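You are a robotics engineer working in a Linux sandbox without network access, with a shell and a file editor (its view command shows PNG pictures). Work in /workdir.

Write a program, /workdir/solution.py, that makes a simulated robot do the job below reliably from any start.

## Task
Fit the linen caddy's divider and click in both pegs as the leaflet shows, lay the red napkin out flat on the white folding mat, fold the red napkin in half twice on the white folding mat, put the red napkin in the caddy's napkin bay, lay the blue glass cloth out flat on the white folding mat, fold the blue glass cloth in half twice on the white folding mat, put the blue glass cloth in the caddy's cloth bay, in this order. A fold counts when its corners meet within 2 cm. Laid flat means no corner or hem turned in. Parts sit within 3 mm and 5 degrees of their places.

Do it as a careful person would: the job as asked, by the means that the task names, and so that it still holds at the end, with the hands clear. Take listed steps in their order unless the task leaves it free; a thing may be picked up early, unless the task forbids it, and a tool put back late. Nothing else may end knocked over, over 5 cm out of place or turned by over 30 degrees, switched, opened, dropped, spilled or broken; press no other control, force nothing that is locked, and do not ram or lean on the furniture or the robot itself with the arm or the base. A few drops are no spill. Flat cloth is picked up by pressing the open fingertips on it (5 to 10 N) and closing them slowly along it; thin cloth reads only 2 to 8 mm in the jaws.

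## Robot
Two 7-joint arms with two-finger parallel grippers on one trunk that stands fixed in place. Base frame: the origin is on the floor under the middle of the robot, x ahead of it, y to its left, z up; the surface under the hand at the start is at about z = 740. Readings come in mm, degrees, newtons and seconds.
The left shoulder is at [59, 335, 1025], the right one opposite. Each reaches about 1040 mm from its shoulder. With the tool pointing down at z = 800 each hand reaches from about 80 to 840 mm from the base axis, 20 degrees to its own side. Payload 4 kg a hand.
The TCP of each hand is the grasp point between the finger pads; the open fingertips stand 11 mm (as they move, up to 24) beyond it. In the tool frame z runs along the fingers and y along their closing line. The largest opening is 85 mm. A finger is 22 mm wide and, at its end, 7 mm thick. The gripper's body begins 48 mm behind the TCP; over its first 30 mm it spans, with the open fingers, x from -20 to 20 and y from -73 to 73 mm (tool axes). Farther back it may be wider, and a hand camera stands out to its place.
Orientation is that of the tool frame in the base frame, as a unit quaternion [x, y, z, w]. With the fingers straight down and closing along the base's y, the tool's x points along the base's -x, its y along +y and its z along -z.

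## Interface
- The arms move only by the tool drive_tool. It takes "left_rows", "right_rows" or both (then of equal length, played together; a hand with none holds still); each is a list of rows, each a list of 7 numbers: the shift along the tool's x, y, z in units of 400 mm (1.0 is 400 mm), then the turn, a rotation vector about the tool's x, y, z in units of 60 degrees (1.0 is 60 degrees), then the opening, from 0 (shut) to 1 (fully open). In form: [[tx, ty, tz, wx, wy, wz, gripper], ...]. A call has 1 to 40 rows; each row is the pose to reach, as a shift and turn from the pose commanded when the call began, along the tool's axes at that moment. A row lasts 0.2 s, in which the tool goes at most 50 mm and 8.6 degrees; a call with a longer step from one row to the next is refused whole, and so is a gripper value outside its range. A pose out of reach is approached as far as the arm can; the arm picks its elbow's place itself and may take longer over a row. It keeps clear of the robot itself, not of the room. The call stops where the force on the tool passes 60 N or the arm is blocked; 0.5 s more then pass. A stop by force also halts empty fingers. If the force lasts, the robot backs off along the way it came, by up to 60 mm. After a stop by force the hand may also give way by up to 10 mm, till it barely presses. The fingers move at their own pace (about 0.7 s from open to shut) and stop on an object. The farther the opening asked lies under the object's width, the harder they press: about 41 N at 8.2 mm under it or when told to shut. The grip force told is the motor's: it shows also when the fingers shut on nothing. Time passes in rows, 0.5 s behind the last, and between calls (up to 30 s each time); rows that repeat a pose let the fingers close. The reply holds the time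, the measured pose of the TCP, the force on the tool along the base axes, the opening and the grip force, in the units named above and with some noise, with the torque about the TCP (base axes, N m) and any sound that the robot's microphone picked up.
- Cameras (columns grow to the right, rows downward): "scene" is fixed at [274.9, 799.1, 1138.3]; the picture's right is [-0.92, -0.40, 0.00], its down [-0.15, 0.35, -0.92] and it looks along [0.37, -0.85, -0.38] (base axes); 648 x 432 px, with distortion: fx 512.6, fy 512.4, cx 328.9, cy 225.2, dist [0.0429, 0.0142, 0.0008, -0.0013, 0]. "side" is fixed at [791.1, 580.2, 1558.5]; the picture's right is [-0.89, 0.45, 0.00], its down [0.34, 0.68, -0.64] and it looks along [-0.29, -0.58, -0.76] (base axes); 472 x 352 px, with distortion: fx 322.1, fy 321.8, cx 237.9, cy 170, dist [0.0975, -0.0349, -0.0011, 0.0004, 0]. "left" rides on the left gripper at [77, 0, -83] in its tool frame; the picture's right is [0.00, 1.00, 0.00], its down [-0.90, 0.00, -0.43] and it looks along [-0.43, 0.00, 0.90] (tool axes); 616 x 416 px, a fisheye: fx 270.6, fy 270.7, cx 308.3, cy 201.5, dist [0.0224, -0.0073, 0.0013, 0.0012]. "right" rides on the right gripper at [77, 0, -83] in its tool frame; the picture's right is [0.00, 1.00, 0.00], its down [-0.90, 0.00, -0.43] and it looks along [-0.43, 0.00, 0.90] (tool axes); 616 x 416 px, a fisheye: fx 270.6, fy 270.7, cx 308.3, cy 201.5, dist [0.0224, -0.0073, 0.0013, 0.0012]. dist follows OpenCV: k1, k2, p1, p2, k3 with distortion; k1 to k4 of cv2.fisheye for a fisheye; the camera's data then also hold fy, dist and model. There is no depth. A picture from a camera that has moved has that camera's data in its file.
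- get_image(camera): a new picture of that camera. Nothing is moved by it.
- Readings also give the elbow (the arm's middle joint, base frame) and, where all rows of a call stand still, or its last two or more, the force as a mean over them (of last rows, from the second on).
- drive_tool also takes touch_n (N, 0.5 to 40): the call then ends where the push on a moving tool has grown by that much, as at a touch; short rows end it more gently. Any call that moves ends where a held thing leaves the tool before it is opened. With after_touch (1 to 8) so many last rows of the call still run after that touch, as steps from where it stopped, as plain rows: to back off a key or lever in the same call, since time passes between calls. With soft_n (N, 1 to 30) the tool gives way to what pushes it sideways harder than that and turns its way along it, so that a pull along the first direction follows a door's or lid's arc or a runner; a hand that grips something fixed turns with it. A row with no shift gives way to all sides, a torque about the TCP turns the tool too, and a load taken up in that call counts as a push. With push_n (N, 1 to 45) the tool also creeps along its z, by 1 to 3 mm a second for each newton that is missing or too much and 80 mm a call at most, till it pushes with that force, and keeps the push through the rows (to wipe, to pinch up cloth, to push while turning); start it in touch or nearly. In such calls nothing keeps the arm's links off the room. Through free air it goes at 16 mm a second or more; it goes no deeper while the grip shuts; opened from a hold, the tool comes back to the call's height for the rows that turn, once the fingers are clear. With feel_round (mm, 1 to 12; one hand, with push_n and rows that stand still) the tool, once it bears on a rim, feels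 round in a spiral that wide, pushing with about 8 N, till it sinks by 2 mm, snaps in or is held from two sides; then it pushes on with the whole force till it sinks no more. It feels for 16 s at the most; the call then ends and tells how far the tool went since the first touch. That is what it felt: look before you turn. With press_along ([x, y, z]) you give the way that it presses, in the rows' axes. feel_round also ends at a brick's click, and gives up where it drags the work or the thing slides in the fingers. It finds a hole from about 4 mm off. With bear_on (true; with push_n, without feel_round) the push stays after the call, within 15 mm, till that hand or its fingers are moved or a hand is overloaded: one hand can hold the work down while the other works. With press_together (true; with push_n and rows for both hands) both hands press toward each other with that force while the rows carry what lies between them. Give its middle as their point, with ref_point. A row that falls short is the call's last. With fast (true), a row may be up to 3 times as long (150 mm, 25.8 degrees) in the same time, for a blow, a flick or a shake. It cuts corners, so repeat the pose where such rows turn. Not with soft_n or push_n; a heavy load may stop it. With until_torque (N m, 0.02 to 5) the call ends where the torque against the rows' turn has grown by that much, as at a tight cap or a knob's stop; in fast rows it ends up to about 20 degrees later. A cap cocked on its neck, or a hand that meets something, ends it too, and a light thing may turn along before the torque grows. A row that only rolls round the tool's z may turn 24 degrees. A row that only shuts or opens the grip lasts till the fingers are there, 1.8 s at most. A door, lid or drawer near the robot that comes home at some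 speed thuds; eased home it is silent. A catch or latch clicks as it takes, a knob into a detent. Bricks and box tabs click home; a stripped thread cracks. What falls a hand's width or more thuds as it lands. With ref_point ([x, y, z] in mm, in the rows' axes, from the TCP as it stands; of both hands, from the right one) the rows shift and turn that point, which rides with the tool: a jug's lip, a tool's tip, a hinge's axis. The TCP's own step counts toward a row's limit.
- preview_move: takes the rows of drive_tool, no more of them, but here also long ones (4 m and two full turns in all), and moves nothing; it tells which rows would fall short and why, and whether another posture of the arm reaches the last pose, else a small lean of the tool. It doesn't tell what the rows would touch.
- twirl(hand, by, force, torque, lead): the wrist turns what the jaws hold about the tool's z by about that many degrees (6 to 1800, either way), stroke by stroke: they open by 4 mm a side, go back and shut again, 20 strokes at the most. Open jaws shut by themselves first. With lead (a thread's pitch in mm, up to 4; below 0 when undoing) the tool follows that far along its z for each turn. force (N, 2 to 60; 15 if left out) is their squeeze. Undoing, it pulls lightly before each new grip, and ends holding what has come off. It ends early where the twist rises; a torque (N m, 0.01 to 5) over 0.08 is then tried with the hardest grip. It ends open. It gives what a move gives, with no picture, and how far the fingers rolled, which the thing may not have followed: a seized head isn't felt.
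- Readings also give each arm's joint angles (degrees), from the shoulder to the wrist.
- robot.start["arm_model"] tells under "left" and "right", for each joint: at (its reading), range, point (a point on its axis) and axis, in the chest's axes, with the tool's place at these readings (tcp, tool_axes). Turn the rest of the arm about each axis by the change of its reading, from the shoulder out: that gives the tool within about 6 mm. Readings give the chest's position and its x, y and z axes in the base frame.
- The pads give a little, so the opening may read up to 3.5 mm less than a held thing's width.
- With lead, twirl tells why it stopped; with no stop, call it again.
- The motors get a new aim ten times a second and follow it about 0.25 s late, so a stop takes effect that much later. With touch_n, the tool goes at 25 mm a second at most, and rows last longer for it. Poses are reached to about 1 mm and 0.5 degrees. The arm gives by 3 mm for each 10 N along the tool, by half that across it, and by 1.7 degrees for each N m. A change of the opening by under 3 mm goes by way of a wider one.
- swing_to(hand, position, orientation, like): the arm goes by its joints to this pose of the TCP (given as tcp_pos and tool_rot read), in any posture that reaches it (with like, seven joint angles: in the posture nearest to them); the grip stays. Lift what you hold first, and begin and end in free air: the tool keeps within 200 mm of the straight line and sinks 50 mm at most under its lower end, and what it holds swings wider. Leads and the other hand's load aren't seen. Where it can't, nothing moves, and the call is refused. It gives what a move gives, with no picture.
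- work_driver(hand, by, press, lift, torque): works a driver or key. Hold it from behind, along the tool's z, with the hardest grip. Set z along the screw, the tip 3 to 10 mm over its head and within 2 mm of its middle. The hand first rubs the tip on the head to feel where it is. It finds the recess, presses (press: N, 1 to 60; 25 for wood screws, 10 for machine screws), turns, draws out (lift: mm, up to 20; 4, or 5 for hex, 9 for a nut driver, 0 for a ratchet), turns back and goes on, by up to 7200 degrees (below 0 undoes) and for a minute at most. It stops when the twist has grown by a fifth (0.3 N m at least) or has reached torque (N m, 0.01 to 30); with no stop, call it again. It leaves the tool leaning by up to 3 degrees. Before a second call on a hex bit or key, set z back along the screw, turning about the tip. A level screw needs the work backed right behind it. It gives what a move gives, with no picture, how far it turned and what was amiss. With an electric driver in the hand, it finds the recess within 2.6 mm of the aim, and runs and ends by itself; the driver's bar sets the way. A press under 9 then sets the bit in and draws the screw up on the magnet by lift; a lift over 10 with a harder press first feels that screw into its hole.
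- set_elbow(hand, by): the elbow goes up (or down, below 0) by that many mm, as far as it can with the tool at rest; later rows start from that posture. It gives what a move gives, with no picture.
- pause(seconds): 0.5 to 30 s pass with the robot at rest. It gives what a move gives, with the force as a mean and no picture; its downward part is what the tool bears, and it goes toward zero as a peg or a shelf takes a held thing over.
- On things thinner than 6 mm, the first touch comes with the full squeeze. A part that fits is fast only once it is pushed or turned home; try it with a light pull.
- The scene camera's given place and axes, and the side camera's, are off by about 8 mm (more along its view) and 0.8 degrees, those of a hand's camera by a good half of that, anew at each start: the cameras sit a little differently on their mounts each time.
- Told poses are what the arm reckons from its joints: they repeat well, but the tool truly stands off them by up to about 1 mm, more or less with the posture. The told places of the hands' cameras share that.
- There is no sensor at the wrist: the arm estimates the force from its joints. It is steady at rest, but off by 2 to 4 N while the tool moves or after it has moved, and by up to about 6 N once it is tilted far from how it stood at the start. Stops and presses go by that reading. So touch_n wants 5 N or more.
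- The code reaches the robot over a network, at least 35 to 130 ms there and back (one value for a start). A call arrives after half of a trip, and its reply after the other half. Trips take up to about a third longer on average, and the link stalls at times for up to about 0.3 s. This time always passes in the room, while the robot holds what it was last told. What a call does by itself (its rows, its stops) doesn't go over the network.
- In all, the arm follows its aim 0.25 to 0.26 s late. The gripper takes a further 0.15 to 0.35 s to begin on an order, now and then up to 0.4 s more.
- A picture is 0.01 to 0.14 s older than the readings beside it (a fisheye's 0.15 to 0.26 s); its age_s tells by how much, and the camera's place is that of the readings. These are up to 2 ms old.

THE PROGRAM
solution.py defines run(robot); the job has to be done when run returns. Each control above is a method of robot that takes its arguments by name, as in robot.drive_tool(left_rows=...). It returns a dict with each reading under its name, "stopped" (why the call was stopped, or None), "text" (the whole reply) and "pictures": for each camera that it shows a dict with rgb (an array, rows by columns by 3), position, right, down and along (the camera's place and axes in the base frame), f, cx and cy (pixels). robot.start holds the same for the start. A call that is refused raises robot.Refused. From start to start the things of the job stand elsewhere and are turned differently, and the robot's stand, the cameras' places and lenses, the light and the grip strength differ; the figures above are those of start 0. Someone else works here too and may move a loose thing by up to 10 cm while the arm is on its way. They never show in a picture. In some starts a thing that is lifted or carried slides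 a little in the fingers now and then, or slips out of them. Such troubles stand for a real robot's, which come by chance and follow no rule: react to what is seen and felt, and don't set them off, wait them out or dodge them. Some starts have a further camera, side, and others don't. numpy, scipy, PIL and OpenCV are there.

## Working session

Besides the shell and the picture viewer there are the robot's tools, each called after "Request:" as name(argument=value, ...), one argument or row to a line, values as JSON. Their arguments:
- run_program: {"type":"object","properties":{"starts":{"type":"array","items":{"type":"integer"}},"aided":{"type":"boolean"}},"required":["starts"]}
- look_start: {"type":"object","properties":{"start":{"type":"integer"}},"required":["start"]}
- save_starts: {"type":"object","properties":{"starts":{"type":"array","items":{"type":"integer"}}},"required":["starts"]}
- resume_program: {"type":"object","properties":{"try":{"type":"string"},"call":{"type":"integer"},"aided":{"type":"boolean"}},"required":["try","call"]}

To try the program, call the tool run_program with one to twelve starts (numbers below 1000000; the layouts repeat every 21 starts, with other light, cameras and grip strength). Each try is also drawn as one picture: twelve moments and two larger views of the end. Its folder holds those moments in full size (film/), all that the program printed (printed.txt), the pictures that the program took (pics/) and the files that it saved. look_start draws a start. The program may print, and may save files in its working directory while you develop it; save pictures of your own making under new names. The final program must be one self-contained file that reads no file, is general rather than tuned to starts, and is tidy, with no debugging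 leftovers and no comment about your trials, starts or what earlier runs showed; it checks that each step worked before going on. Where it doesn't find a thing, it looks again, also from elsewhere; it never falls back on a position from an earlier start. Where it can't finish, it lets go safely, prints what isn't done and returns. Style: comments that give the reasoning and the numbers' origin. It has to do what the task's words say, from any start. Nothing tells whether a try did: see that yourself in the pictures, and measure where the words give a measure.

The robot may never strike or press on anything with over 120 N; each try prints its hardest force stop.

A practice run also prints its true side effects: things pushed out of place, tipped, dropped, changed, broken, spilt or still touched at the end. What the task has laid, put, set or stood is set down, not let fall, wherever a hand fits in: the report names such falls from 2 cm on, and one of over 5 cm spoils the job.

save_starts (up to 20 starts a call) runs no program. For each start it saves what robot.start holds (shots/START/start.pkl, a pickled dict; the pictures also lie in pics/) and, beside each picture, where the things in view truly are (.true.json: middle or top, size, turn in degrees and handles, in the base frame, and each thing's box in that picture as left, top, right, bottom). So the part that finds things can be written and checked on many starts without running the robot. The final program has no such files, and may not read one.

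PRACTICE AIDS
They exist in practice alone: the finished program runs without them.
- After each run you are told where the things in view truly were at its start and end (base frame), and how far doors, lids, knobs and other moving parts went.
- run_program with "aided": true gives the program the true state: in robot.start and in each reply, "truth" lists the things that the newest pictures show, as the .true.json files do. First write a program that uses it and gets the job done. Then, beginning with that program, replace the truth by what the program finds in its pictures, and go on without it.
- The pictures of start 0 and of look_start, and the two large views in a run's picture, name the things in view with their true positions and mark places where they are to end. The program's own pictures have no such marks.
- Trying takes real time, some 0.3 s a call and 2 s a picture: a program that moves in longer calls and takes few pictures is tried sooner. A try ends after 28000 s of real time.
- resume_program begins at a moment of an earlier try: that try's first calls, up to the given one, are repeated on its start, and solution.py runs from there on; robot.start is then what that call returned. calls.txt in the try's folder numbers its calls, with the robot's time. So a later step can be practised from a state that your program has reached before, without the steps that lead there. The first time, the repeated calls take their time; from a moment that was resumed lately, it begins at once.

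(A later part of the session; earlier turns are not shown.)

```bash
cd /workdir; ls; wc -l src/*.py dev/devhead.py; cat dev/mk.sh; cat src/10_geometry.py src/20_motion.py
```

```text
__pycache__
dev
log.txt
pics
runs
shots
solution.py
src
src_v1
src_v2
start0
view
   118 src/10_geometry.py
   327 src/20_motion.py
   168 src/30_eyes.py
   183 src/40_find.py
    84 src/50_bench.py
   193 src/60_parts.py
   104 src/70_outline.py
   209 src/75_hands.py
   284 src/80_cloth.py
   138 src/85_fold.py
   118 dev/devhead.py
  1926 total
#!/bin/bash
# mk.sh experiment.py -> solution.py (library + dev helpers + experiment); also dev/lib.py
cd /workdir
cat src/[1-8]*.py dev/devhead.py > dev/lib.py
[ -n "$1" ] && cat dev/lib.py "$1" > solution.py && python3 -m py_compile solution.py
exit 0
import collections
import itertools

import numpy as np
import cv2
from scipy import ndimage, optimize
from scipy.spatial.transform import Rotation

HANDS = ('left', 'right')
UP = np.array([0.0, 0.0, 1.0])


# ---------------------------------------------------------------- geometry

def unit(v):
    v = np.asarray(v, float)
    return v / (np.linalg.norm(v, axis=-1, keepdims=True) + 1e-12)


def heading(degrees):
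    """Level unit vector; 0 is straight ahead, 90 is the robot's left."""
    return np.array([np.cos(np.radians(degrees)), np.sin(np.radians(degrees)), 0.0])


def bearing(v):
    return float(np.degrees(np.arctan2(v[1], v[0])))


def wrap(degrees, period=360.0):
    return (degrees + period / 2) % period - period / 2


def at(point, z):
    return np.array([point[0], point[1], z], float)


def grid(*values):
    return np.stack(np.meshgrid(*values, indexing='ij'), -1).reshape(-1, len(values)).astype(float)


def length(v):
    return np.linalg.norm(v, axis=-1)


def angle(a, b):
    return np.degrees(np.arccos(np.clip((unit(a) * unit(b)).sum(-1), -1, 1)))


def turn(axis, degrees):
    cross, radians = np.cross(np.eye(3), unit(axis)), np.radians(degrees)[..., None, None]
    return np.eye(3) + np.sin(radians) * cross + (1 - np.cos(radians)) * (cross @ cross)


def tool(yaw, lean=0.0):
    """Tool axes with the fingers down and the camera on the side `yaw`.

    `lean` swings the fingertips toward that side. It turns about the closing line, so both
    fingertips stay at one height."""
    return turn(UP, yaw) @ turn([0, 1, 0], -lean) @ np.diag([1.0, -1.0, -1.0])


def leaning(yaw, lean):
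    """Like tool(), with the fingertips swung along a level vector whose length is in degrees."""
    return Rotation.from_rotvec(np.radians(np.cross(lean, UP))).as_matrix() @ tool(yaw)


def yaw_and_lean(axes):
    """The inverse of leaning()."""
    level = at(axes[:, 2], 0)
    lean = unit(level) * np.degrees(np.arctan2(np.linalg.norm(level), -axes[2, 2]))
    return bearing(Rotation.from_rotvec(np.radians(np.cross(UP, lean))).apply(axes[:, 0])), lean


def project(cam, points):
    """Pixels at which a camera shows points of the base frame."""
    d = np.asarray(points, float) - cam['position']
    x, y, z = d @ cam['right'], d @ cam['down'], d @ cam['along']
    k = cam['dist']
    if cam['model'] == 'fisheye':
        r = np.hypot(x, y) + 1e-9
        t = np.arctan2(r, z)
        t2 = t * t
        s = t * (1 + t2 * (k[0] + t2 * (k[1] + t2 * (k[2] + t2 * k[3])))) / r
        u, v = x * s, y * s
    else:
        z = np.maximum(z, 1e-3)
        x, y = np.clip(x / z, -2, 2), np.clip(y / z, -2, 2)
        r2 = x * x + y * y
        s = 1 + r2 * (k[0] + r2 * (k[1] + r2 * k[4]))
        u = x * s + 2 * k[2] * x * y + k[3] * (r2 + 2 * x * x)
        v = y * s + k[2] * (r2 + 2 * y * y) + 2 * k[3] * x * y
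    return np.stack([cam['f'] * u + cam['cx'], cam['fy'] * v + cam['cy']], -1)


def rays(cam, pixels):
    """Unit directions in the base frame along which pixels look."""
    pixels = np.asarray(pixels, float)
    flat = pixels.reshape(-1, 2)
    x, y = (flat[:, 0] - cam['cx']) / cam['f'], (flat[:, 1] - cam['cy']) / cam['fy']
    k = cam['dist']
    if cam['model'] == 'fisheye':
        r = np.hypot(x, y) + 1e-12
        t = r
        for _ in range(6):
            t2 = t * t
            t = r / (1 + t2 * (k[0] + t2 * (k[1] + t2 * (k[2] + t2 * k[3]))))
        d = np.stack([np.sin(t) * x / r, np.sin(t) * y / r, np.cos(t)], -1)
    else:
        q = cv2.undistortPoints(np.stack([x, y], -1)[:, None], np.eye(3), np.array(k, float))[:, 0]
        d = unit(np.c_[q, np.ones(len(q))])
    return (d @ np.array([cam['right'], cam['down'], cam['along']])).reshape(*pixels.shape[:-1], 3)


def on_level(cam, pixels, z):
    """Where pixels meet the level plane at height z."""
    d = rays(cam, pixels)
    return cam['position'] + d * ((z - cam['position'][2]) / np.minimum(d[..., 2], -1e-3))[..., None]


# ---------------------------------------------------------------- arms

TIP = 23.5  # the fingertips' distance beyond the TCP at openings up to 40 mm
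CAMERA = np.array([77.0, 0.0, -83.0])  # a hand camera's place in its tool frame


class Setback(Exception):
    """A step went wrong; the hands let go, and it is tried again from a new look."""


def clearance(place, axes, opening, obstacles):
    """The least distance from the hand to obstacles, given as (one end, other end, radius, top)."""
    gap = opening / 2
    sections = [(11, gap, TIP), (11, gap + 7, TIP), (11, gap + 8, 10), (12, gap + 9, 2), (12, gap + 10, -5), (16, gap + 18, -12),
                (18, gap + 22, -20), (19, gap + 27, -33), (20, gap + 32, -48), (20, 0, -48), (38, 45, -78), (38, 0, -78)]
    points = np.array([(a * x, b * y, z) for x, y, z in sections for a in (-1, 1) for b in (-1, 1)]
                      + [CAMERA + (x, y, z) for x in (-14, 14) for y in (-20, 20) for z in (-14, 14)])
    points = points @ np.swapaxes(axes, -1, -2) + place[..., None, :]
    least = np.full(place.shape[:-1], np.inf)
    for one, other, radius, top in obstacles:
        line, offsets = (other - one)[:2], (points - one)[..., :2]
        share = np.clip(offsets @ line / (line @ line + 1e-9), 0, 1)
        beside = length(offsets - share[..., None] * line) - radius
        least = np.minimum(least, np.maximum(beside, points[..., 2] - top).min(-1))
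    return least


class ArmModel:
    """The joint chain of robot.start['arm_model'], used to judge reach and to name postures."""

    def __init__(self, model, chest, chest_axes):
        axes = np.array(chest_axes, float).T
        self.points = np.array(model['point']) @ axes.T + chest
        self.axes = unit(np.array(model['axis']) @ axes.T)
        self.rest = np.array(model['at'], float)
        self.limits = np.array(model['range'], float)
        self.tcp = axes @ model['tcp'] + chest
        self.tool = axes @ np.array(model['tool_axes']).T
        self.shoulder = at(self.points[0], self.points[1][2])
        self.upper = np.linalg.norm(self.points[3] - self.points[1])
        self.fore = np.linalg.norm(self.points[5] - self.points[3])
        self.hand = np.linalg.norm(self.tcp - self.points[5])

    def forward(self, angles):
        """Tool place, tool axes and Jacobian (mm and radians) at these joint angles."""
        rot, shift, points, axes = np.eye(3), np.zeros(3), [], []
        steps = Rotation.from_rotvec(self.axes * np.radians(angles - self.rest)[:, None]).as_matrix()
        for point, axis, step in zip(self.points, self.axes, steps):
            points.append(rot @ point + shift)
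            axes.append(rot @ axis)
            shift = shift + rot @ (point - step @ point)
            rot = rot @ step
        tcp = rot @ self.tcp + shift
        return tcp, rot @ self.tool, np.r_[np.cross(axes, tcp - np.array(points)).T, np.array(axes).T]

    def posture(self, place, axes):
        """Elbow-up joint angles for a pose: the posture with the most room to every joint limit."""
        way = bearing(place - self.hand * axes[:, 2] - self.shoulder)
        angles = np.array([way * self.axes[0][2], 40.0, 0.0, 80.0, 0.0, 50.0, 0.0])
        weight = np.array([1, 1, 1, 300, 300, 300.0])
        for _ in range(60):
            tcp, rot, jacobian = self.forward(angles)
            miss = np.r_[place - tcp, Rotation.from_matrix(axes @ rot.T).as_rotvec()] * weight
            if np.linalg.norm(miss) < 0.5:
                break
            jacobian = jacobian * weight[:, None]
            jacobian[:, 2] = 0  # the upper arm doesn't roll, which keeps the elbow on top
            step = np.degrees(jacobian.T @ np.linalg.solve(jacobian @ jacobian.T + 400 * np.eye(6), miss))
            angles = np.clip(angles + step * min(1, 25 / np.abs(step).max()), *self.limits.T)
        return angles

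    def elbow(self, wrist):
        """Where the elbow is when it stays on top."""
        span, line = length(wrist - self.shoulder)[..., None], unit(wrist - self.shoulder)
        along = np.clip((self.upper ** 2 - self.fore ** 2 + span ** 2) / (2 * span), -self.upper, self.upper)
        return self.shoulder + along * line + np.sqrt(self.upper ** 2 - along ** 2) * unit(UP - line[..., 2:] * line)

    def wrist(self, place, axes):
        """The wrist's place and the angles of its three joints, the first of them without its sign."""
        wrist = place - self.hand * axes[..., 2]
        forearm = wrist - self.elbow(wrist)
        hinge = np.cross(axes[..., 2], forearm)
        return (wrist, angle(hinge, np.cross(wrist - self.shoulder, UP)), angle(forearm, axes[..., 2]),
                np.degrees(np.arctan2((hinge * axes[..., 0]).sum(-1), (hinge * axes[..., 1]).sum(-1))))

    def slack(self, place, axes):
        """How comfortably poses are reached, in mm (a degree counts as 3 mm); below 0 they aren't."""
        wrist, twist, bend, roll = self.wrist(place, axes)
        span, trunk = length(wrist - self.shoulder), np.hypot(wrist[..., 0], np.maximum(wrist[..., 2] - self.shoulder[2], 0))
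        ahead = ((self.elbow(wrist) - self.shoulder) * unit((wrist - self.shoulder) * [1, 1, 0])).sum(-1)
        # The elbow's limit of 145 degrees leaves a span of 245 mm, an upright upper arm and a straight
        # wrist are singular, and the two roll joints end at 175 degrees.
        return np.minimum.reduce([self.upper + self.fore - 10 - span, span - 265, trunk - 200, ahead - 50, 3 * (112 - bend),
                                  3 * (bend - 20), 3 * (160 - np.abs(roll)), 3 * (120 - twist)])

    def balls(self, place, axes):
        """The arm at a pose as balls (x, y, z, radius): fingers, knuckles, camera, hand and links."""
        hand = np.array([(0, 20, 10, 14), (0, -20, 10, 14), (0, 32, -35, 22), (0, -32, -35, 22), (*CAMERA, 25)]
                        + [(0, 0, -z, 45) for z in range(100, 311, 70)], float)
        hand[:, :3] = hand[:, :3] @ axes.T + place
        elbow = self.elbow(hand[-1, :3])
        links = np.r_[np.linspace(hand[-1, :3], elbow, 6), np.linspace(elbow, self.shoulder, 7)]
        return np.r_[hand, np.insert(links, 3, 48, axis=1)]

    def outward(self, place):
        return unit(at(np.asarray(place) - self.shoulder, 0))

    def unwound(self, yaw, place):
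        """A yaw as the last joint has to reach it: its dead zone is with the camera toward the shoulder."""
        way = bearing(self.outward(place))
        return way + wrap(yaw - way)

    def easy(self, point, yaw, ahead=0.0, liked=0.0):
        """The pose nearest to upright that brings the spot `ahead` of the TCP to a point with room to spare."""
        def pose(lean):
            axes = leaning(yaw, lean * self.outward(point))
            return point - ahead * axes[:, 2], axes
        return pose(max(np.arange(-45, 66, 3.0), key=lambda a: min(self.slack(*pose(a)), 25) - 0.1 * abs(a - liked)))


class Robot:
    """The robot's controls in terms of poses in the base frame; openings are in mm."""

    FULL = 85.0

    def __init__(self, robot):
        self.api = robot
        self.state = dict(robot.start)
        chest = np.array(self.state['chest position'], float)
        self.arm = {h: ArmModel(self.state['arm_model'][h], chest, self.state['chest axes']) for h in HANDS}
        self.asked = {h: min(self.FULL, self.opening(h)) for h in HANDS}
        self.empty = {h: 0.0 for h in HANDS}  # what the jaws read when shut on nothing

    def place(self, hand):
        return np.array(self.state[hand + '_tcp_pos'], float)

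    def axes(self, hand):
        return Rotation.from_quat(self.state[hand + '_tool_rot']).as_matrix()

    def opening(self, hand):
        return float(self.state[hand + '_opening'])

    def force(self, hand):
        return np.array(self.state[hand + '_contact_force'], float)

    def tips(self, hand):
        return self.place(hand) + TIP * self.axes(hand)[:, 2]

    def gap(self, left, right):
        """The room between the two arms at these poses."""
        a, b = self.arm['left'].balls(*left[:2]), self.arm['right'].balls(*right[:2])
        return (length(a[:, None, :3] - b[:, :3]) - a[:, 3:] - b[:, 3]).min()

    def note(self, reply):
        self.state.update(reply)
        return reply

    def pause(self, seconds):
        return self.note(self.api.pause(seconds=seconds))

    def picture(self, camera):
        return self.note(self.api.get_image(camera=camera))['pictures'][camera]

    def rows(self, paths):
        """drive_tool's rows for lists of (place, axes, opening), for one hand or both together."""
        rows = {}
        for hand, path in paths.items():
            place, axes = self.place(hand), self.axes(hand)
            rows[hand + '_rows'] = [[*(axes.T @ (p - place) / 400).tolist(),
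                                     *(np.degrees(Rotation.from_matrix(axes.T @ r).as_rotvec()) / 60).tolist(),
                                     float(np.clip((width or 0) / self.FULL, 0, 1))] for p, r, width in path]
        return rows

    def reaches(self, paths):
        """Whether the robot itself finds that these poses can be passed in turn."""
        reply = self.api.preview_move(**self.rows(paths))
        if 'every row is in reach' not in reply['text']: print('  PREVIEW', reply['text'][:260].replace('\n', ' | '))  #DEV
        return 'every row is in reach' in reply['text']

    def drive(self, paths, **options):
        reply = self.note(self.api.drive_tool(**self.rows(paths), **options))
        self.asked.update({hand: path[-1][2] for hand, path in paths.items()})
        reply['short'] = any('out of reach' in key for key in reply)
        if reply['short']: print('SHORT', [(k, v) for k, v in reply.items() if 'out of reach' in k], {h[0]: np.round(reply[h + '_joint angles']).astype(int).tolist() for h in paths})  #DEV
        return reply

    @staticmethod
    def between(start, goal, count, arm=None):
        """Rows from one pose to the next. The yaw goes the short way, or as the last joint of `arm` allows."""
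        (yaw0, lean0), (yaw1, lean1) = yaw_and_lean(start[1]), yaw_and_lean(goal[1])
        if arm is None or abs(wrap(yaw1 - yaw0)) < 30:
            yaw1 = yaw0 + wrap(yaw1 - yaw0)
        else:
            yaw0, yaw1 = arm.unwound(yaw0, start[0]), arm.unwound(yaw1, goal[0])
        return [(start[0] + (goal[0] - start[0]) * s, leaning(yaw0 + (yaw1 - yaw0) * s, lean0 + (lean1 - lean0) * s),
                 goal[2]) for s in np.arange(1, count + 1) / count]

    @staticmethod
    def longest_row(start, rows, step):
        """The longest of these rows as a share of what a row may be (8.6 degrees, less a margin)."""
        return max(max(np.linalg.norm(b[0] - a[0]) / step, np.degrees(Rotation.from_matrix(a[1].T @ b[1]).magnitude()) / 8.2)
                   for a, b in zip([start] + rows, rows))

    def go(self, ways, step=45.0, rest=0, **options):
        """Move through waypoints (place, axes, opening) on straight lines; None keeps a value.

        Two hands pass their waypoints together. `rest` rows stand still at the end."""
        now = {h: self.pose(h) for h in ways}
        legs = []
        for leg in zip(*ways.values()):
            now = {h: tuple(old if new is None else new for old, new in zip(now[h], point))
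                   for h, point in zip(ways, leg)}
            legs.append(now)
        while True:
            now = first = {h: self.pose(h) for h in ways}
            rows = []
            for index, goals in enumerate(legs):
                count = 1
                while True:
                    part = {h: self.between(now[h], goals[h], count) for h in ways}
                    excess = max(self.longest_row(now[h], part[h], step) for h in ways)
                    if excess <= 1:
                        break
                    count = int(np.ceil(count * excess))
                rows += [(index, {h: part[h][k] for h in ways}) for k in range(count)]
                now = goals
            rows += rows[-1:] * rest
            # A call has 40 rows at most, and a turn vector is unique only below 180 degrees.
            count = next((k for k, (_, row) in enumerate(rows[:40]) if any(
                Rotation.from_matrix(first[h][1].T @ row[h][1]).magnitude() > np.radians(170) for h in ways)), 40)
            reply = self.drive({h: [row[h] for _, row in rows[:count]] for h in ways}, **options)
            if reply['stopped'] and ('touch_n' not in options or 'left the tool' in reply['stopped']):
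                raise Setback(reply['stopped'])
            if reply['short'] and any(np.linalg.norm(self.place(h) - legs[-1][h][0]) > 6 for h in ways):
                raise Setback('a pose is out of reach')
            if count >= len(rows) or reply['stopped'] or reply['short']:
                return reply
            legs = legs[rows[count][0]:]

    def move(self, hand, place=None, axes=None, opening=None, **options):
        place = None if place is None else np.asarray(place, float)
        return self.go({hand: [(place, axes, opening)]}, **options)

    def pose(self, hand):
        return self.place(hand), self.axes(hand), self.asked[hand]

    def route(self, hand, goal, level):
        """Waypoints up to a level, across and down to a goal, leaned as little as the arm's reach demands."""
        arm, start = self.arm[hand], self.pose(hand)
        goal = tuple(old if new is None else new for old, new in zip(start, goal))
        first, last = ((at(place, max(place[2], level)), axes, opening) for place, axes, opening in (start, goal))
        leans, points = np.arange(-48, 49, 4.0), []
        for place, axes, opening in [first] + self.between(first, last, 5, arm):
            turned = turn(np.cross(arm.outward(place), UP), leans) @ axes
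            points.append((place, turned[np.argmax(np.minimum(arm.slack(place, turned), 4) - 0.2 * np.abs(leans))], opening))
        return points + [goal]

    def travel(self, goals, rest=0, level=880.0):
        """Take hands to poses (place, axes, opening) over the top of everything on the table."""
        routes = {h: self.route(h, goal, level) for h, goal in goals.items()}
        orders = [[tuple(routes)]] + [[HANDS[:1], HANDS[1:]], [HANDS[1:], HANDS[:1]]] * (len(routes) == 2)

        def room(order):
            now, least = {h: self.pose(h) for h in HANDS}, 35
            for hands, k in itertools.product(order, range(7)):
                now.update({h: routes[h][k] for h in hands})
                least = min(least, self.gap(now['left'], now['right']))
            return least

        try:
            if any(self.wound(h) for h in routes):
                raise Setback('an arm is wound up')
            for hands in max(orders, key=room):
                self.go({h: routes[h] for h in hands}, rest=rest)
            return
        except Setback as trouble:
            print('travel:', trouble)  #DEV
            if self.state['stopped'] and str(trouble) == self.state['stopped']:
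                raise
        # The straight way leads past a joint's end or the other arm, so each arm goes by its joints.
        for hand, route in routes.items():
            if self.place(hand)[2] < level:
                self.drive({hand: [(self.place(hand) + rise * UP, *self.pose(hand)[1:]) for rise in (40, 80, 120)]})
        for hand, route in routes.items():
            if not self.swing(hand, at(route[-2][0], max(route[-2][0][2], level + 60)), route[-2][1]):
                raise Setback('the %s arm finds no way' % hand)
        self.go({h: route[-1:] for h, route in routes.items()}, rest=rest)

    def wound(self, hand):
        """Whether the shoulder or the wrist has flipped over, which leaves their joints little room."""
        return np.abs(self.state[hand + '_joint angles'])[[0, 2, 4]].max() > 125

    def parked(self, hand):
        """A pose out to the hand's own side, clear of everything that the other arm does."""
        side = 1 if hand == 'left' else -1
        return np.array([470.0, side * 530, 960]), tool(side * 20, 10), None

    def viewing(self, hand, target, height, yaws=None, back=0.0):
        """A pose whose camera looks at a target from `height`, from as little behind it as the arm allows."""
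        arm = self.arm[hand]
        way = bearing(arm.outward(target))
        options = []
        for yaw in way + np.arange(-90, 91, 30) if yaws is None else yaws:
            for behind in back + np.arange(0, 1.1 * height, 20):
                # At a lean of 17 degrees, straight down lies in the middle of the picture's free part.
                axes = tool(yaw, 17 + np.degrees(np.arctan2(behind, height)))
                place = target + height * UP - behind * heading(yaw) - axes @ CAMERA
                options.append((min(arm.slack(place, axes), 20) - 0.05 * behind - 0.02 * abs(wrap(yaw - way)), place, axes))
        return (*max(options, key=lambda option: option[0])[1:], self.FULL)

    def push(self, hand, force, **options):
        """Push straight down from where the hand is."""
        return self.drive({hand: [self.pose(hand)] * 3}, push_n=force,
                          press_along=(self.axes(hand).T @ -UP).tolist(), **options)

    def swing(self, hand, place, axes):
        """Go by the joints into the elbow-up posture; False if the robot finds no way."""
        try:
            self.note(self.api.swing_to(hand=hand, position=[float(v) for v in place],
                                        orientation=Rotation.from_matrix(axes).as_quat().tolist(),
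                                        like=self.arm[hand].posture(np.asarray(place, float), axes).tolist()))
        except self.api.Refused as e:
            print('swing refused', e)  #DEV
            return False
        return True
```

```bash
cd /workdir; cat src/30_eyes.py src/40_find.py src/50_bench.py
```

```text
# ---------------------------------------------------------------- pictures

TABLE = 740.0  # height of the work surface, as the robot's description gives it


def camera_axes(cam):
    return np.array([cam['right'], cam['down'], cam['along']], float).T


def remounted(cam, error):
    """A picture's camera after a shift (mm) and a turn (degrees) in its own axes."""
    axes = camera_axes(cam)
    turned = axes @ Rotation.from_rotvec(np.radians(error[3:])).as_matrix()
    return dict(cam, position=cam['position'] + axes @ error[:3],
                right=turned[:, 0], down=turned[:, 1], along=turned[:, 2])


def free_pixels(cam, place, axes, opening):
    """The pixels of a hand's picture that lie inside the lens circle and show no gripper."""
    rows, columns = np.indices(cam['rgb'].shape[:2])
    free = (np.hypot(columns - cam['cx'], rows - cam['cy']) < 1.08 * cam['f']).astype(np.uint8)
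    # Cross-sections (half width, inner y, outer y, z) of a finger and of the body, 2 mm too large.
    gap, tip = opening / 2, 26 - 13 * (opening / Robot.FULL) ** 3
    pad = [(13, gap - 2, gap + 10, tip), (14, gap - 2, gap + 12, tip - 40)]
    links = [(19, gap - 4, gap + 24, tip - 40), (20, 0, 48 + gap / 2, -62)]
    body = [(39, 0, 48, -62), (42, 0, 76, -85)]
    for side in (1, -1):
        for part in (pad, links, body):
            ends = np.array([[(x, side * y, z) for x in (-half, half) for y in np.linspace(inner, outer, 5)]
                             for half, inner, outer, z in part])
            points = np.concatenate([ends[0] + (ends[1] - ends[0]) * s for s in np.linspace(0, 1, 5)])
            cv2.fillConvexPoly(free, cv2.convexHull(project(cam, points @ axes.T + place).astype(np.int32)), 0)
    return free


class TopView:
    """A picture redrawn as seen from straight above, true to scale on the level z."""

    def __init__(self, cam, centre, half, z, scale=1.0):
        self.cam, self.scale, self.z = cam, scale, z
        self.origin = np.array(centre[:2], float) - half
        steps = np.arange(0, 2 * half, scale)
        self.grid = np.stack(np.meshgrid(self.origin[0] + steps, self.origin[1] + steps, [z], indexing='ij'), -1)[:, :, 0]
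        pixels = project(cam, self.grid).astype(np.float32)
        self.rgb = cv2.remap(cam['rgb'], pixels, None, cv2.INTER_LINEAR)
        self.seen = cv2.remap(cam['free'], pixels, None, cv2.INTER_NEAREST) > 0

    def points(self, cells):
        """Base-frame points of cells given as OpenCV gives them (column, row)."""
        flat = self.origin + np.asarray(cells, float)[..., ::-1] * self.scale
        return np.concatenate([flat, np.full_like(flat[..., :1], self.z)], -1)

    def sample(self, values, points):
        cells = (np.asarray(points, float)[..., :2] - self.origin) / self.scale
        return ndimage.map_coordinates(values.astype(np.float32), np.moveaxis(cells, -1, 0), order=1, mode='nearest')


def mount_error(pictures, centre):
    """How a hand camera sits off its told place, from pictures of one scene out of several poses.

    The rays to a feature from two poses must meet."""
    sift, found = cv2.SIFT_create(contrastThreshold=0.012), []
    for cam in pictures:
        view = TopView(cam, centre, 450, TABLE + 10, 1.2)
        marks, looks = sift.detectAndCompute(cv2.cvtColor(view.rgb, cv2.COLOR_RGB2GRAY),
                                             ndimage.binary_erosion(view.seen, iterations=8).astype(np.uint8))
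        if len(marks) > 1:
            found.append((cam, view.points([mark.pt for mark in marks]), looks))
    pairs = []
    for (one, here, looks), (other, there, others) in itertools.combinations(found, 2):
        # Things on the table are under 60 mm high, so a true match is never far off in the top view.
        nearby = (np.linalg.norm(here[:, None] - there, axis=2) < 45).astype(np.uint8)
        matches = [m[0] for m in cv2.BFMatcher().knnMatch(looks, others, k=2, mask=nearby)
                   if len(m) == 2 and m[0].distance < min(0.75 * m[1].distance, 250)]
        if matches:
            pairs.append((one, project(one, here[[m.queryIdx for m in matches]]),
                          other, project(other, there[[m.trainIdx for m in matches]])))

    def misses(error):
        """By how many pixels each pair of rays fails to meet."""
        out = [np.zeros(0)]
        for one, here, other, there in pairs:
            one, other = remounted(one, error), remounted(other, error)
            a, b, base = rays(one, here), rays(other, there), unit(other['position'] - one['position'])
            out.append(one['f'] * np.cross(a, b) @ base / np.sqrt((np.cross(base, a) ** 2 + np.cross(base, b) ** 2).sum(1)))
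        return np.concatenate(out)

    usual = np.array([4, 4, 7, 0.4, 0.4, 0.4])  # the description's figures for a hand camera
    error = np.zeros(6)
    for limit in (10, 4, 2, 1.2):
        good = np.abs(misses(error)) < limit
        error = optimize.least_squares(lambda e: np.r_[misses(e)[good] / 0.4, e / usual], error, loss='soft_l1').x
    return error


def shaded(cam, tint):
    """Add maps that run from 0 to 1 for the colours of the job; they are NaN where nothing is seen.

    They rest on colour ratios, which shadows leave alone. Against the mat's white, log(r/g) and
    log(b/g) are about (0.17, -0.25) for wood, (0.8, 0) for the red things and (-0.4, 0.4) for the
    blue ones; the divider is neutral and half as bright as the mat."""
    rgb = cv2.GaussianBlur(cam['rgb'].astype(np.float32), (0, 0), 0.7) / tint + 6
    r, b = np.log(rgb[..., 0] / rgb[..., 1]), np.log(rgb[..., 2] / rgb[..., 1])
    light = rgb.max(2)
    neutral = np.clip(1.3 - np.hypot(r, b) / 0.2, 0, 1)
    sample = (cam['free'] > 0) & (neutral > 0.8) & (cam['rgb'].max(2) < 245)
    light /= max(np.percentile(light[sample], 80) if sample.any() else 0, np.median(light[cam['free'] > 0]))
    maps = {'red': (r + np.minimum(b, 0)) / 0.45, 'blue': np.minimum(2 * b, b - r) / 0.45, 'light': light / 2,
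            'white': np.minimum(neutral, (light - 0.3) / 0.25),
            'grey': np.minimum(neutral, np.minimum((0.75 - light) / 0.2, (light - 0.1) / 0.1))}
    return dict(cam, **{name: np.where(cam['free'] > 0, np.clip(values, 0, 1), np.nan).astype(np.float32)
                        for name, values in maps.items()})


def shown(cam, name, points):
    """One of the maps of shaded() at points of the base frame."""
    return ndimage.map_coordinates(cam[name], np.moveaxis(project(cam, points)[..., ::-1], -1, 0), order=1, cval=np.nan)


class Eyes:
    """The hand cameras, corrected for how they sit on their mounts and for their colour casts."""

    def __init__(self, bot):
        self.bot = bot
        self.error = {h: np.zeros(6) for h in HANDS}
        self.tint = {h: np.ones(3, np.float32) for h in HANDS}
        self.album = {h: [self.noted(h, bot.state['pictures'][h])] if h in bot.state['pictures'] else [] for h in HANDS}

    def noted(self, hand, cam):
        cam = {key: np.array(value) if isinstance(value, list) else value for key, value in cam.items()}
        return dict(cam, hand=hand, gripper=(self.bot.place(hand), self.bot.axes(hand), self.bot.opening(hand)))

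    def masked(self, cam):
        return dict(cam, free=free_pixels(remounted(cam, self.error[cam['hand']]), *cam['gripper']))

    def corrected(self, cam):
        return shaded(remounted(self.masked(cam), self.error[cam['hand']]), self.tint[cam['hand']])

    def learn_mount(self, hand, centre):
        self.error[hand] = mount_error([self.masked(cam) for cam in self.album[hand]], centre)
        print('mount', hand, self.error[hand].round(2))  #DEV

    def learn_tint(self, hand, mat):
        """The mat is white, so its colour in the pictures is the camera's cast."""
        points = mat + grid(np.arange(-120, 121, 12), np.arange(-120, 121, 12), 0)
        colours = []
        for cam in map(self.corrected, self.album[hand]):
            columns, rows = project(cam, points[shown(cam, 'white', points) > 0.3]).astype(int).T
            colours.append(cam['rgb'][rows, columns])
        colours = np.concatenate(colours)
        if len(colours) > 50:
            tint = np.median(colours / colours.mean(1, keepdims=True), 0)
            self.tint[hand] = tint.astype(np.float32)

    def look(self, hand, learn=None):
        """A new picture. With `learn` (the place looked at) it also serves to refine the mount."""
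        cam = self.noted(hand, self.bot.picture(hand))
        if learn is not None and len(self.album[hand]) < 8:
            self.album[hand].append(cam)
            self.learn_mount(hand, learn)
        return self.corrected(cam)

    def view(self, hand, target, height, yaws=None, back=0.0, learn=False):
        """Go where the target can be seen, and look. Two rows of rest outlast the picture's age."""
        self.bot.travel({hand: self.bot.viewing(hand, target, height, yaws, back)}, rest=2)
        return self.look(hand, target if learn else None)


# ---------------------------------------------------------------- finding rigid things
# A pose is (x, y, z, yaw, pitch, roll). All sizes were measured on the things themselves.

MAT_TOP = TABLE + 2
MAT_HALF = np.array([172.0, 175.0])
CADDY_FLOOR, CADDY_RIM = TABLE + 4, TABLE + 40
SOCKET_ALONG, SOCKET_ASIDE = 100.0, 110.7  # from the middle of the divider's slot
BAY_ALONG = 98.0
HOLDER_TOP = TABLE + 14
DIVIDER_OUTLINE = [(-94, -25), (94, -25), (94, 11), (30, 25), (-30, 25), (-94, 11)]
PEG_CIRCLES = np.array([(14, 11), (9, 11), (-6, 9), (-14, 4)], float)  # height and radius: cap, body, stem
PEG_LYING = 82.0  # on the rims of its cap and body a peg lies 8 degrees off level


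def pose_axes(poses):
    return Rotation.from_euler('ZYX', np.asarray(poses)[..., 3:], degrees=True).as_matrix()


def slab(outline, thickness, spacing):
    """A flat shape in its x-z plane, as a function from eye points to its silhouette and outward ways."""
    corners = np.insert(np.array(outline, float), 1, 0, axis=1)
    edges = np.roll(corners, -1, 0) - corners
    counts = np.ceil(np.linalg.norm(edges, axis=1) / spacing).astype(int)
    points = np.concatenate([c + e * (np.arange(n)[:, None] + 0.5) / n for c, e, n in zip(corners, edges, counts)])
    along = np.repeat(unit(edges), counts, 0)
    normal = np.array([0.0, 1.0, 0.0])

    def silhouette(eyes):
        outward = unit(np.cross(along, eyes[:, None] - points)) * -np.sign(eyes[:, None, 1:2])
        return points + np.sign(outward[..., 1:2]) * normal * thickness / 2, outward
    return silhouette


def peg_silhouette(eyes):
    """Like a slab's function: the peg's outermost point for each of 20 ways across the line of sight."""
    side = unit(np.cross(eyes, UP + 1e-6))[:, None]
    angles = (np.arange(20)[:, None] + 0.5) * np.pi / 10
    outward = np.cos(angles) * side + np.sin(angles) * np.cross(unit(eyes)[:, None], side)
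    level = outward * [1, 1, 0]
    circle = PEG_CIRCLES[(np.stack([outward[..., 2], np.linalg.norm(level, axis=2)], -1) @ PEG_CIRCLES.T).argmax(2)]
    return circle[..., :1] * UP + circle[..., 1:] * unit(level), outward


MAT_SHAPE = slab(MAT_HALF * [(-1, -1), (1, -1), (1, 1), (-1, 1)], 0, 30)
DIVIDER_SHAPE = slab(DIVIDER_OUTLINE, 4, 12)


def contrast(shape, pictures, colour, poses, gap):
    """For each pose, how much more of a colour lies `gap` mm inside the silhouette than outside it."""
    poses = np.atleast_2d(poses)
    axes, steps = pose_axes(poses), []
    for cam in pictures:
        points, outward = shape(np.einsum('hij,hi->hj', axes, cam['position'] - poses[:, :3]))
        inner, outer = (shown(cam, colour, poses[:, None, :3] + (points + s * outward) @ axes.transpose(0, 2, 1))
                        for s in (-gap, gap))
        steps.append(inner - outer)
    steps = np.concatenate(steps, 1)
    # A silhouette that is mostly hidden or out of view must not pass as a good one.
    return np.nansum(steps, 1) / np.maximum(np.isfinite(steps).sum(1), 0.7 * steps.shape[1] / len(pictures) ** 0.5)


def fitted(shape, pictures, colour, seeds, spread, keep=1):
    """The pose of best contrast and that contrast, by an ever narrower random search from the best seeds."""
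    seeds, rng, fits = np.array(seeds, float), np.random.default_rng(0), []
    scores = np.concatenate([contrast(shape, pictures, colour, part, 6)
                             for part in np.array_split(seeds, len(seeds) // 4000 + 1)])
    for pose in seeds[np.argsort(-scores)[:keep]]:
        width = np.array(spread, float)
        for gap in np.geomspace(6, 1.5, 12):
            trials = pose + width * rng.standard_normal((160, 6))
            best = trials[np.argsort(-contrast(shape, pictures, colour, trials, gap))[:16]]
            pose, width = best.mean(0), 0.65 * best.std(0) + 0.35 * width
        fits.append((pose, contrast(shape, pictures, colour, pose, 2.5)[0]))
    return max(fits, key=lambda fit: fit[1])


def find_mat(pictures):
    seeds = grid(np.arange(300, 760, 10), np.arange(-350, 200, 10), MAT_TOP, np.arange(-24, 25, 6), 0, 90)
    pose, score = fitted(MAT_SHAPE, pictures, 'white', seeds, (6, 6, 0, 3, 0, 0), keep=3)
    print('mat', pose.round(1), round(score, 2))  #DEV
    return pose if score > 0.3 else None


def spots(cam, colour, centre, half, z, radius, hollow):
    """Places where a round patch of a colour (`hollow`: one with a dark hole) shows on a level, best first."""
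    places = TopView(cam, centre, half, z, 1.0).grid
    values, light = np.nan_to_num(shown(cam, colour, places)), np.nan_to_num(shown(cam, 'light', places))

    def ring(image, inner, outer):
        distance = np.hypot(*np.indices((51, 51)) - 25)
        weights = (np.clip(outer - distance + 0.5, 0, 1) - np.clip(inner - distance + 0.5, 0, 1) * (inner > 0)).astype(np.float32)
        return cv2.filter2D(image, -1, weights / weights.sum())
    if hollow:
        score = ring(values, radius + 2, radius + 5) ** 2 * (1 - ring(light, 0, radius) / (ring(light, radius, radius + 4) + 0.01))
    else:
        score = ring(values, 0, radius) - ring(values, radius + 8, radius + 14)
    found = []
    for row, column in np.argwhere((score == ndimage.maximum_filter(score, 21)) & (score > 0.2))[:200]:
        weights = np.clip(score - 0.8 * score[row, column], 0, None)[max(row - 5, 0):row + 6, max(column - 5, 0):column + 6]
        near = places[max(row - 5, 0):row + 6, max(column - 5, 0):column + 6]
        found.append((float(score[row, column]), np.tensordot(weights / weights.sum(), near, 2)))
    return sorted(found, key=lambda spot: -spot[0])[:12]


class Caddy:
    """The caddy's frame, from its red and blue socket. x runs from red to blue, y toward the sockets."""

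    def __init__(self, red, blue):
        self.x = unit(at(blue - red, 0))
        self.y = np.cross(UP, self.x)
        self.middle = at((red + blue) / 2 - SOCKET_ASIDE * self.y, CADDY_FLOOR)

    def socket(self, colour):
        return at(self.middle + SOCKET_ASIDE * self.y + self.x * SOCKET_ALONG * (1 if colour == 'blue' else -1), CADDY_RIM)

    def bay(self, colour):
        """Napkins go beside the red socket and cloths beside the blue one, as the floor's lettering says."""
        return self.middle + self.x * BAY_ALONG * (1 if colour == 'blue' else -1)

    def local(self, points):
        return (np.asarray(points) - self.middle) @ np.array([self.x, self.y, UP]).T

    def obstacles(self):
        corners = [self.middle + 194.5 * a * self.x + 97.5 * b * self.y for a, b in ((-1, -1), (1, -1), (1, 1), (-1, 1))]
        return [(corners[k - 1], corners[k], 2, CADDY_RIM) for k in range(4)] + [
            (self.middle - 94 * self.y, self.middle + 94 * self.y, 3, CADDY_FLOOR + 50)] + [
            (self.socket(colour), self.socket(colour), 15, CADDY_RIM + 20) for colour in ('red', 'blue')]


def find_caddy(pictures, centre, half, pegged=()):
    """The best red and blue pair at the sockets' spacing. Open sockets show a hole, pegged ones a cap."""
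    pairs = []
    for cam in pictures:
        found = [spots(cam, colour, centre, half, *((CADDY_RIM + 12, 11, False) if colour in pegged else (CADDY_RIM, 4.5, True)))
                 for colour in ('red', 'blue')]
        for (one, red), (other, blue) in itertools.product(*found):
            miss = abs(np.linalg.norm((blue - red)[:2]) - 2 * SOCKET_ALONG)
            if miss < (12 if pegged else 6):
                pairs.append((min(one, other) - miss / 50, red, blue))
    if not pairs:
        return None
    score, red, blue = max(pairs, key=lambda pair: pair[0])
    print('sockets', round(score, 2), red.round(1), blue.round(1), len(pairs))  #DEV
    return Caddy(red, blue)


def find_divider(pictures, centre, half):
    """The divider standing on its holder, somewhere around a point."""
    steps = np.arange(-half, half + 1, 7)
    seeds = grid(centre[0] + steps, centre[1] + steps, HOLDER_TOP + 25, np.arange(58, 123, 8), 0, 0)
    pose, score = fitted(DIVIDER_SHAPE, pictures, 'grey', seeds, (5, 5, 0, 4, 0, 0), keep=4)
    print('divider', pose.round(1), round(score, 2))  #DEV
    return pose if score > 0.3 else None


def fit_peg(pictures, colour, point, floor=MAT_TOP - 1):
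    """A peg near a point: on its stem, on its cap or on its side. Standing wins a near tie."""
    rise = 3.0 if len(pictures) > 1 else 0.0
    fits = [fitted(peg_silhouette, pictures, colour, grid(point[0] + np.arange(-12, 13, 4), point[1] + np.arange(-12, 13, 4),
                                                          floor + height, yaws, pitch, 0), (3, 3, rise, swing, 0, 0), keep)
            for height, pitch, yaws, swing, keep in ((14, 0, 0, 0, 1), (14, 180, 0, 0, 1),
                                                     (9.7, PEG_LYING, np.arange(0, 360, 30), 15, 3))]
    print('  peg', colour, [(f[0][:5].round().tolist(), round(f[1], 2)) for f in fits])  #DEV
    return max(fits, key=lambda fit: fit[1] + 0.03 * (fit[0][4] == 0))


def find_peg(pictures, colour, centre, half, caddy):
    """The loose peg of a colour. Print, sockets and cloth don't keep a peg's silhouette from all sides."""
    def crowded(place):
        around = place + np.array([radius * heading(a) for radius in (30, 40) for a in range(0, 360, 15)])
        return np.median([np.mean(shown(cam, colour, around) > 0.5) for cam in pictures
                          if shown(cam, colour, place[None])[0] > 0.5] or [1]) > 0.15

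    places = []
    for _, place in sorted((spot for cam in pictures for spot in spots(cam, colour, centre, half, TABLE + 17, 9, False)),
                           key=lambda spot: -spot[0]):
        if all(np.linalg.norm((place - other)[:2]) > 22 for other in places + [caddy.socket(colour)]) and not crowded(place):
            places.append(place)
    fits = [fit_peg(pictures, colour, place) for place in places[:4]]
    pose, score = max(fits, key=lambda fit: fit[1], default=(None, 0))
    return pose if score > 0.45 else None


# ---------------------------------------------------------------- the workplace

class Bench:
    """The robot, its cameras and what is known of the table."""

    def __init__(self, robot):
        self.bot = Robot(robot)
        self.eyes = Eyes(self.bot)
        self.mat = None  # the middle of its top
        self.mat_axes = None
        self.caddy = None
        self.pegged = []  # the colours of the pegs that are in
        self.holder = []  # as obstacles
        self.overview = []

    def survey(self):
        """Look over the table from three sides with each hand: it shows the things and calibrates the cameras."""
        bot, eyes = self.bot, self.eyes
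        posts = {'left': np.array([480.0, 200, 1010]), 'right': np.array([480.0, -230, 1010])}
        for hand in HANDS:
            # The arms may start wound up; a swing brings each into the elbow-up posture.
            if not bot.swing(hand, posts[hand], tool(0, 15)):
                bot.travel({hand: (posts[hand], tool(0, 15), None)})
        bot.go({h: [(None, None, 0)] for h in HANDS}, rest=3)
        bot.empty = {h: bot.opening(h) for h in HANDS}
        print('empty', bot.empty)  #DEV
        for yaw, lean in ((80, 40), (-80, 40), (0, 15)):
            bot.go({h: [(posts[h], tool(yaw, lean), bot.FULL)] for h in HANDS}, rest=2)
            for hand in HANDS:
                eyes.album[hand].append(eyes.noted(hand, bot.picture(hand)))
        for hand in HANDS:
            eyes.learn_mount(hand, posts[hand])
        taken = eyes.album['left'][-3:] + eyes.album['right'][-3:]
        mat = find_mat([eyes.corrected(cam) for cam in taken[1:4] + taken[5:]])
        if mat is None:
            raise Setback('the mat is not to be seen')
        self.mat, self.mat_axes = mat[:3], turn(UP, mat[3])
        for hand in HANDS:
            eyes.learn_tint(hand, self.mat)
        self.overview = [eyes.corrected(cam) for cam in taken]
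        self.caddy = find_caddy(self.overview, self.mat + [0, 200, 0], 450)
        if self.caddy is None:
            self.search_caddy()

    def alone(self, hand):
        """Park the other hand."""
        other = HANDS[hand == 'left']
        if np.linalg.norm(self.bot.place(other) - self.bot.parked(other)[0]) > 20:
            self.bot.travel({other: self.bot.parked(other)})

    def search_caddy(self):
        self.alone('left')
        for along, aside in ((0, 380), (200, 380), (-120, 380), (0, 200)):
            target = self.mat + [along, aside, 0]
            self.caddy = find_caddy([self.eyes.view('left', target, 330)], target, 350, self.pegged)
            if self.caddy:
                return
        raise Setback("the caddy's sockets are not to be seen")

    def measure_caddy(self):
        """Look straight down on the sockets. Returns the picture."""
        for _ in range(2):
            target = (self.caddy.socket('red') + self.caddy.socket('blue')) / 2
            cam = self.eyes.view('left', target, 220, yaws=bearing(self.caddy.x) + np.array([90, -90]), learn=True)
            found = find_caddy([cam], target, 250, self.pegged)
            if found:
                self.caddy = found
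                return cam
            self.search_caddy()
        raise Setback("the caddy's sockets are not to be seen")

    def obstacles(self):
        return self.caddy.obstacles() + self.holder

    def on_mat(self, x, y, z=MAT_TOP):
        return at(self.mat + self.mat_axes @ [x, y, 0], z)

    def floor(self, point):
        """The height of what a thing at this place lies on."""
        if np.all(np.abs(self.caddy.local(point)[:2]) < [194, 97]):
            return CADDY_FLOOR
        return MAT_TOP if np.all(np.abs((point - self.mat) @ self.mat_axes)[:2] < MAT_HALF) else TABLE
```

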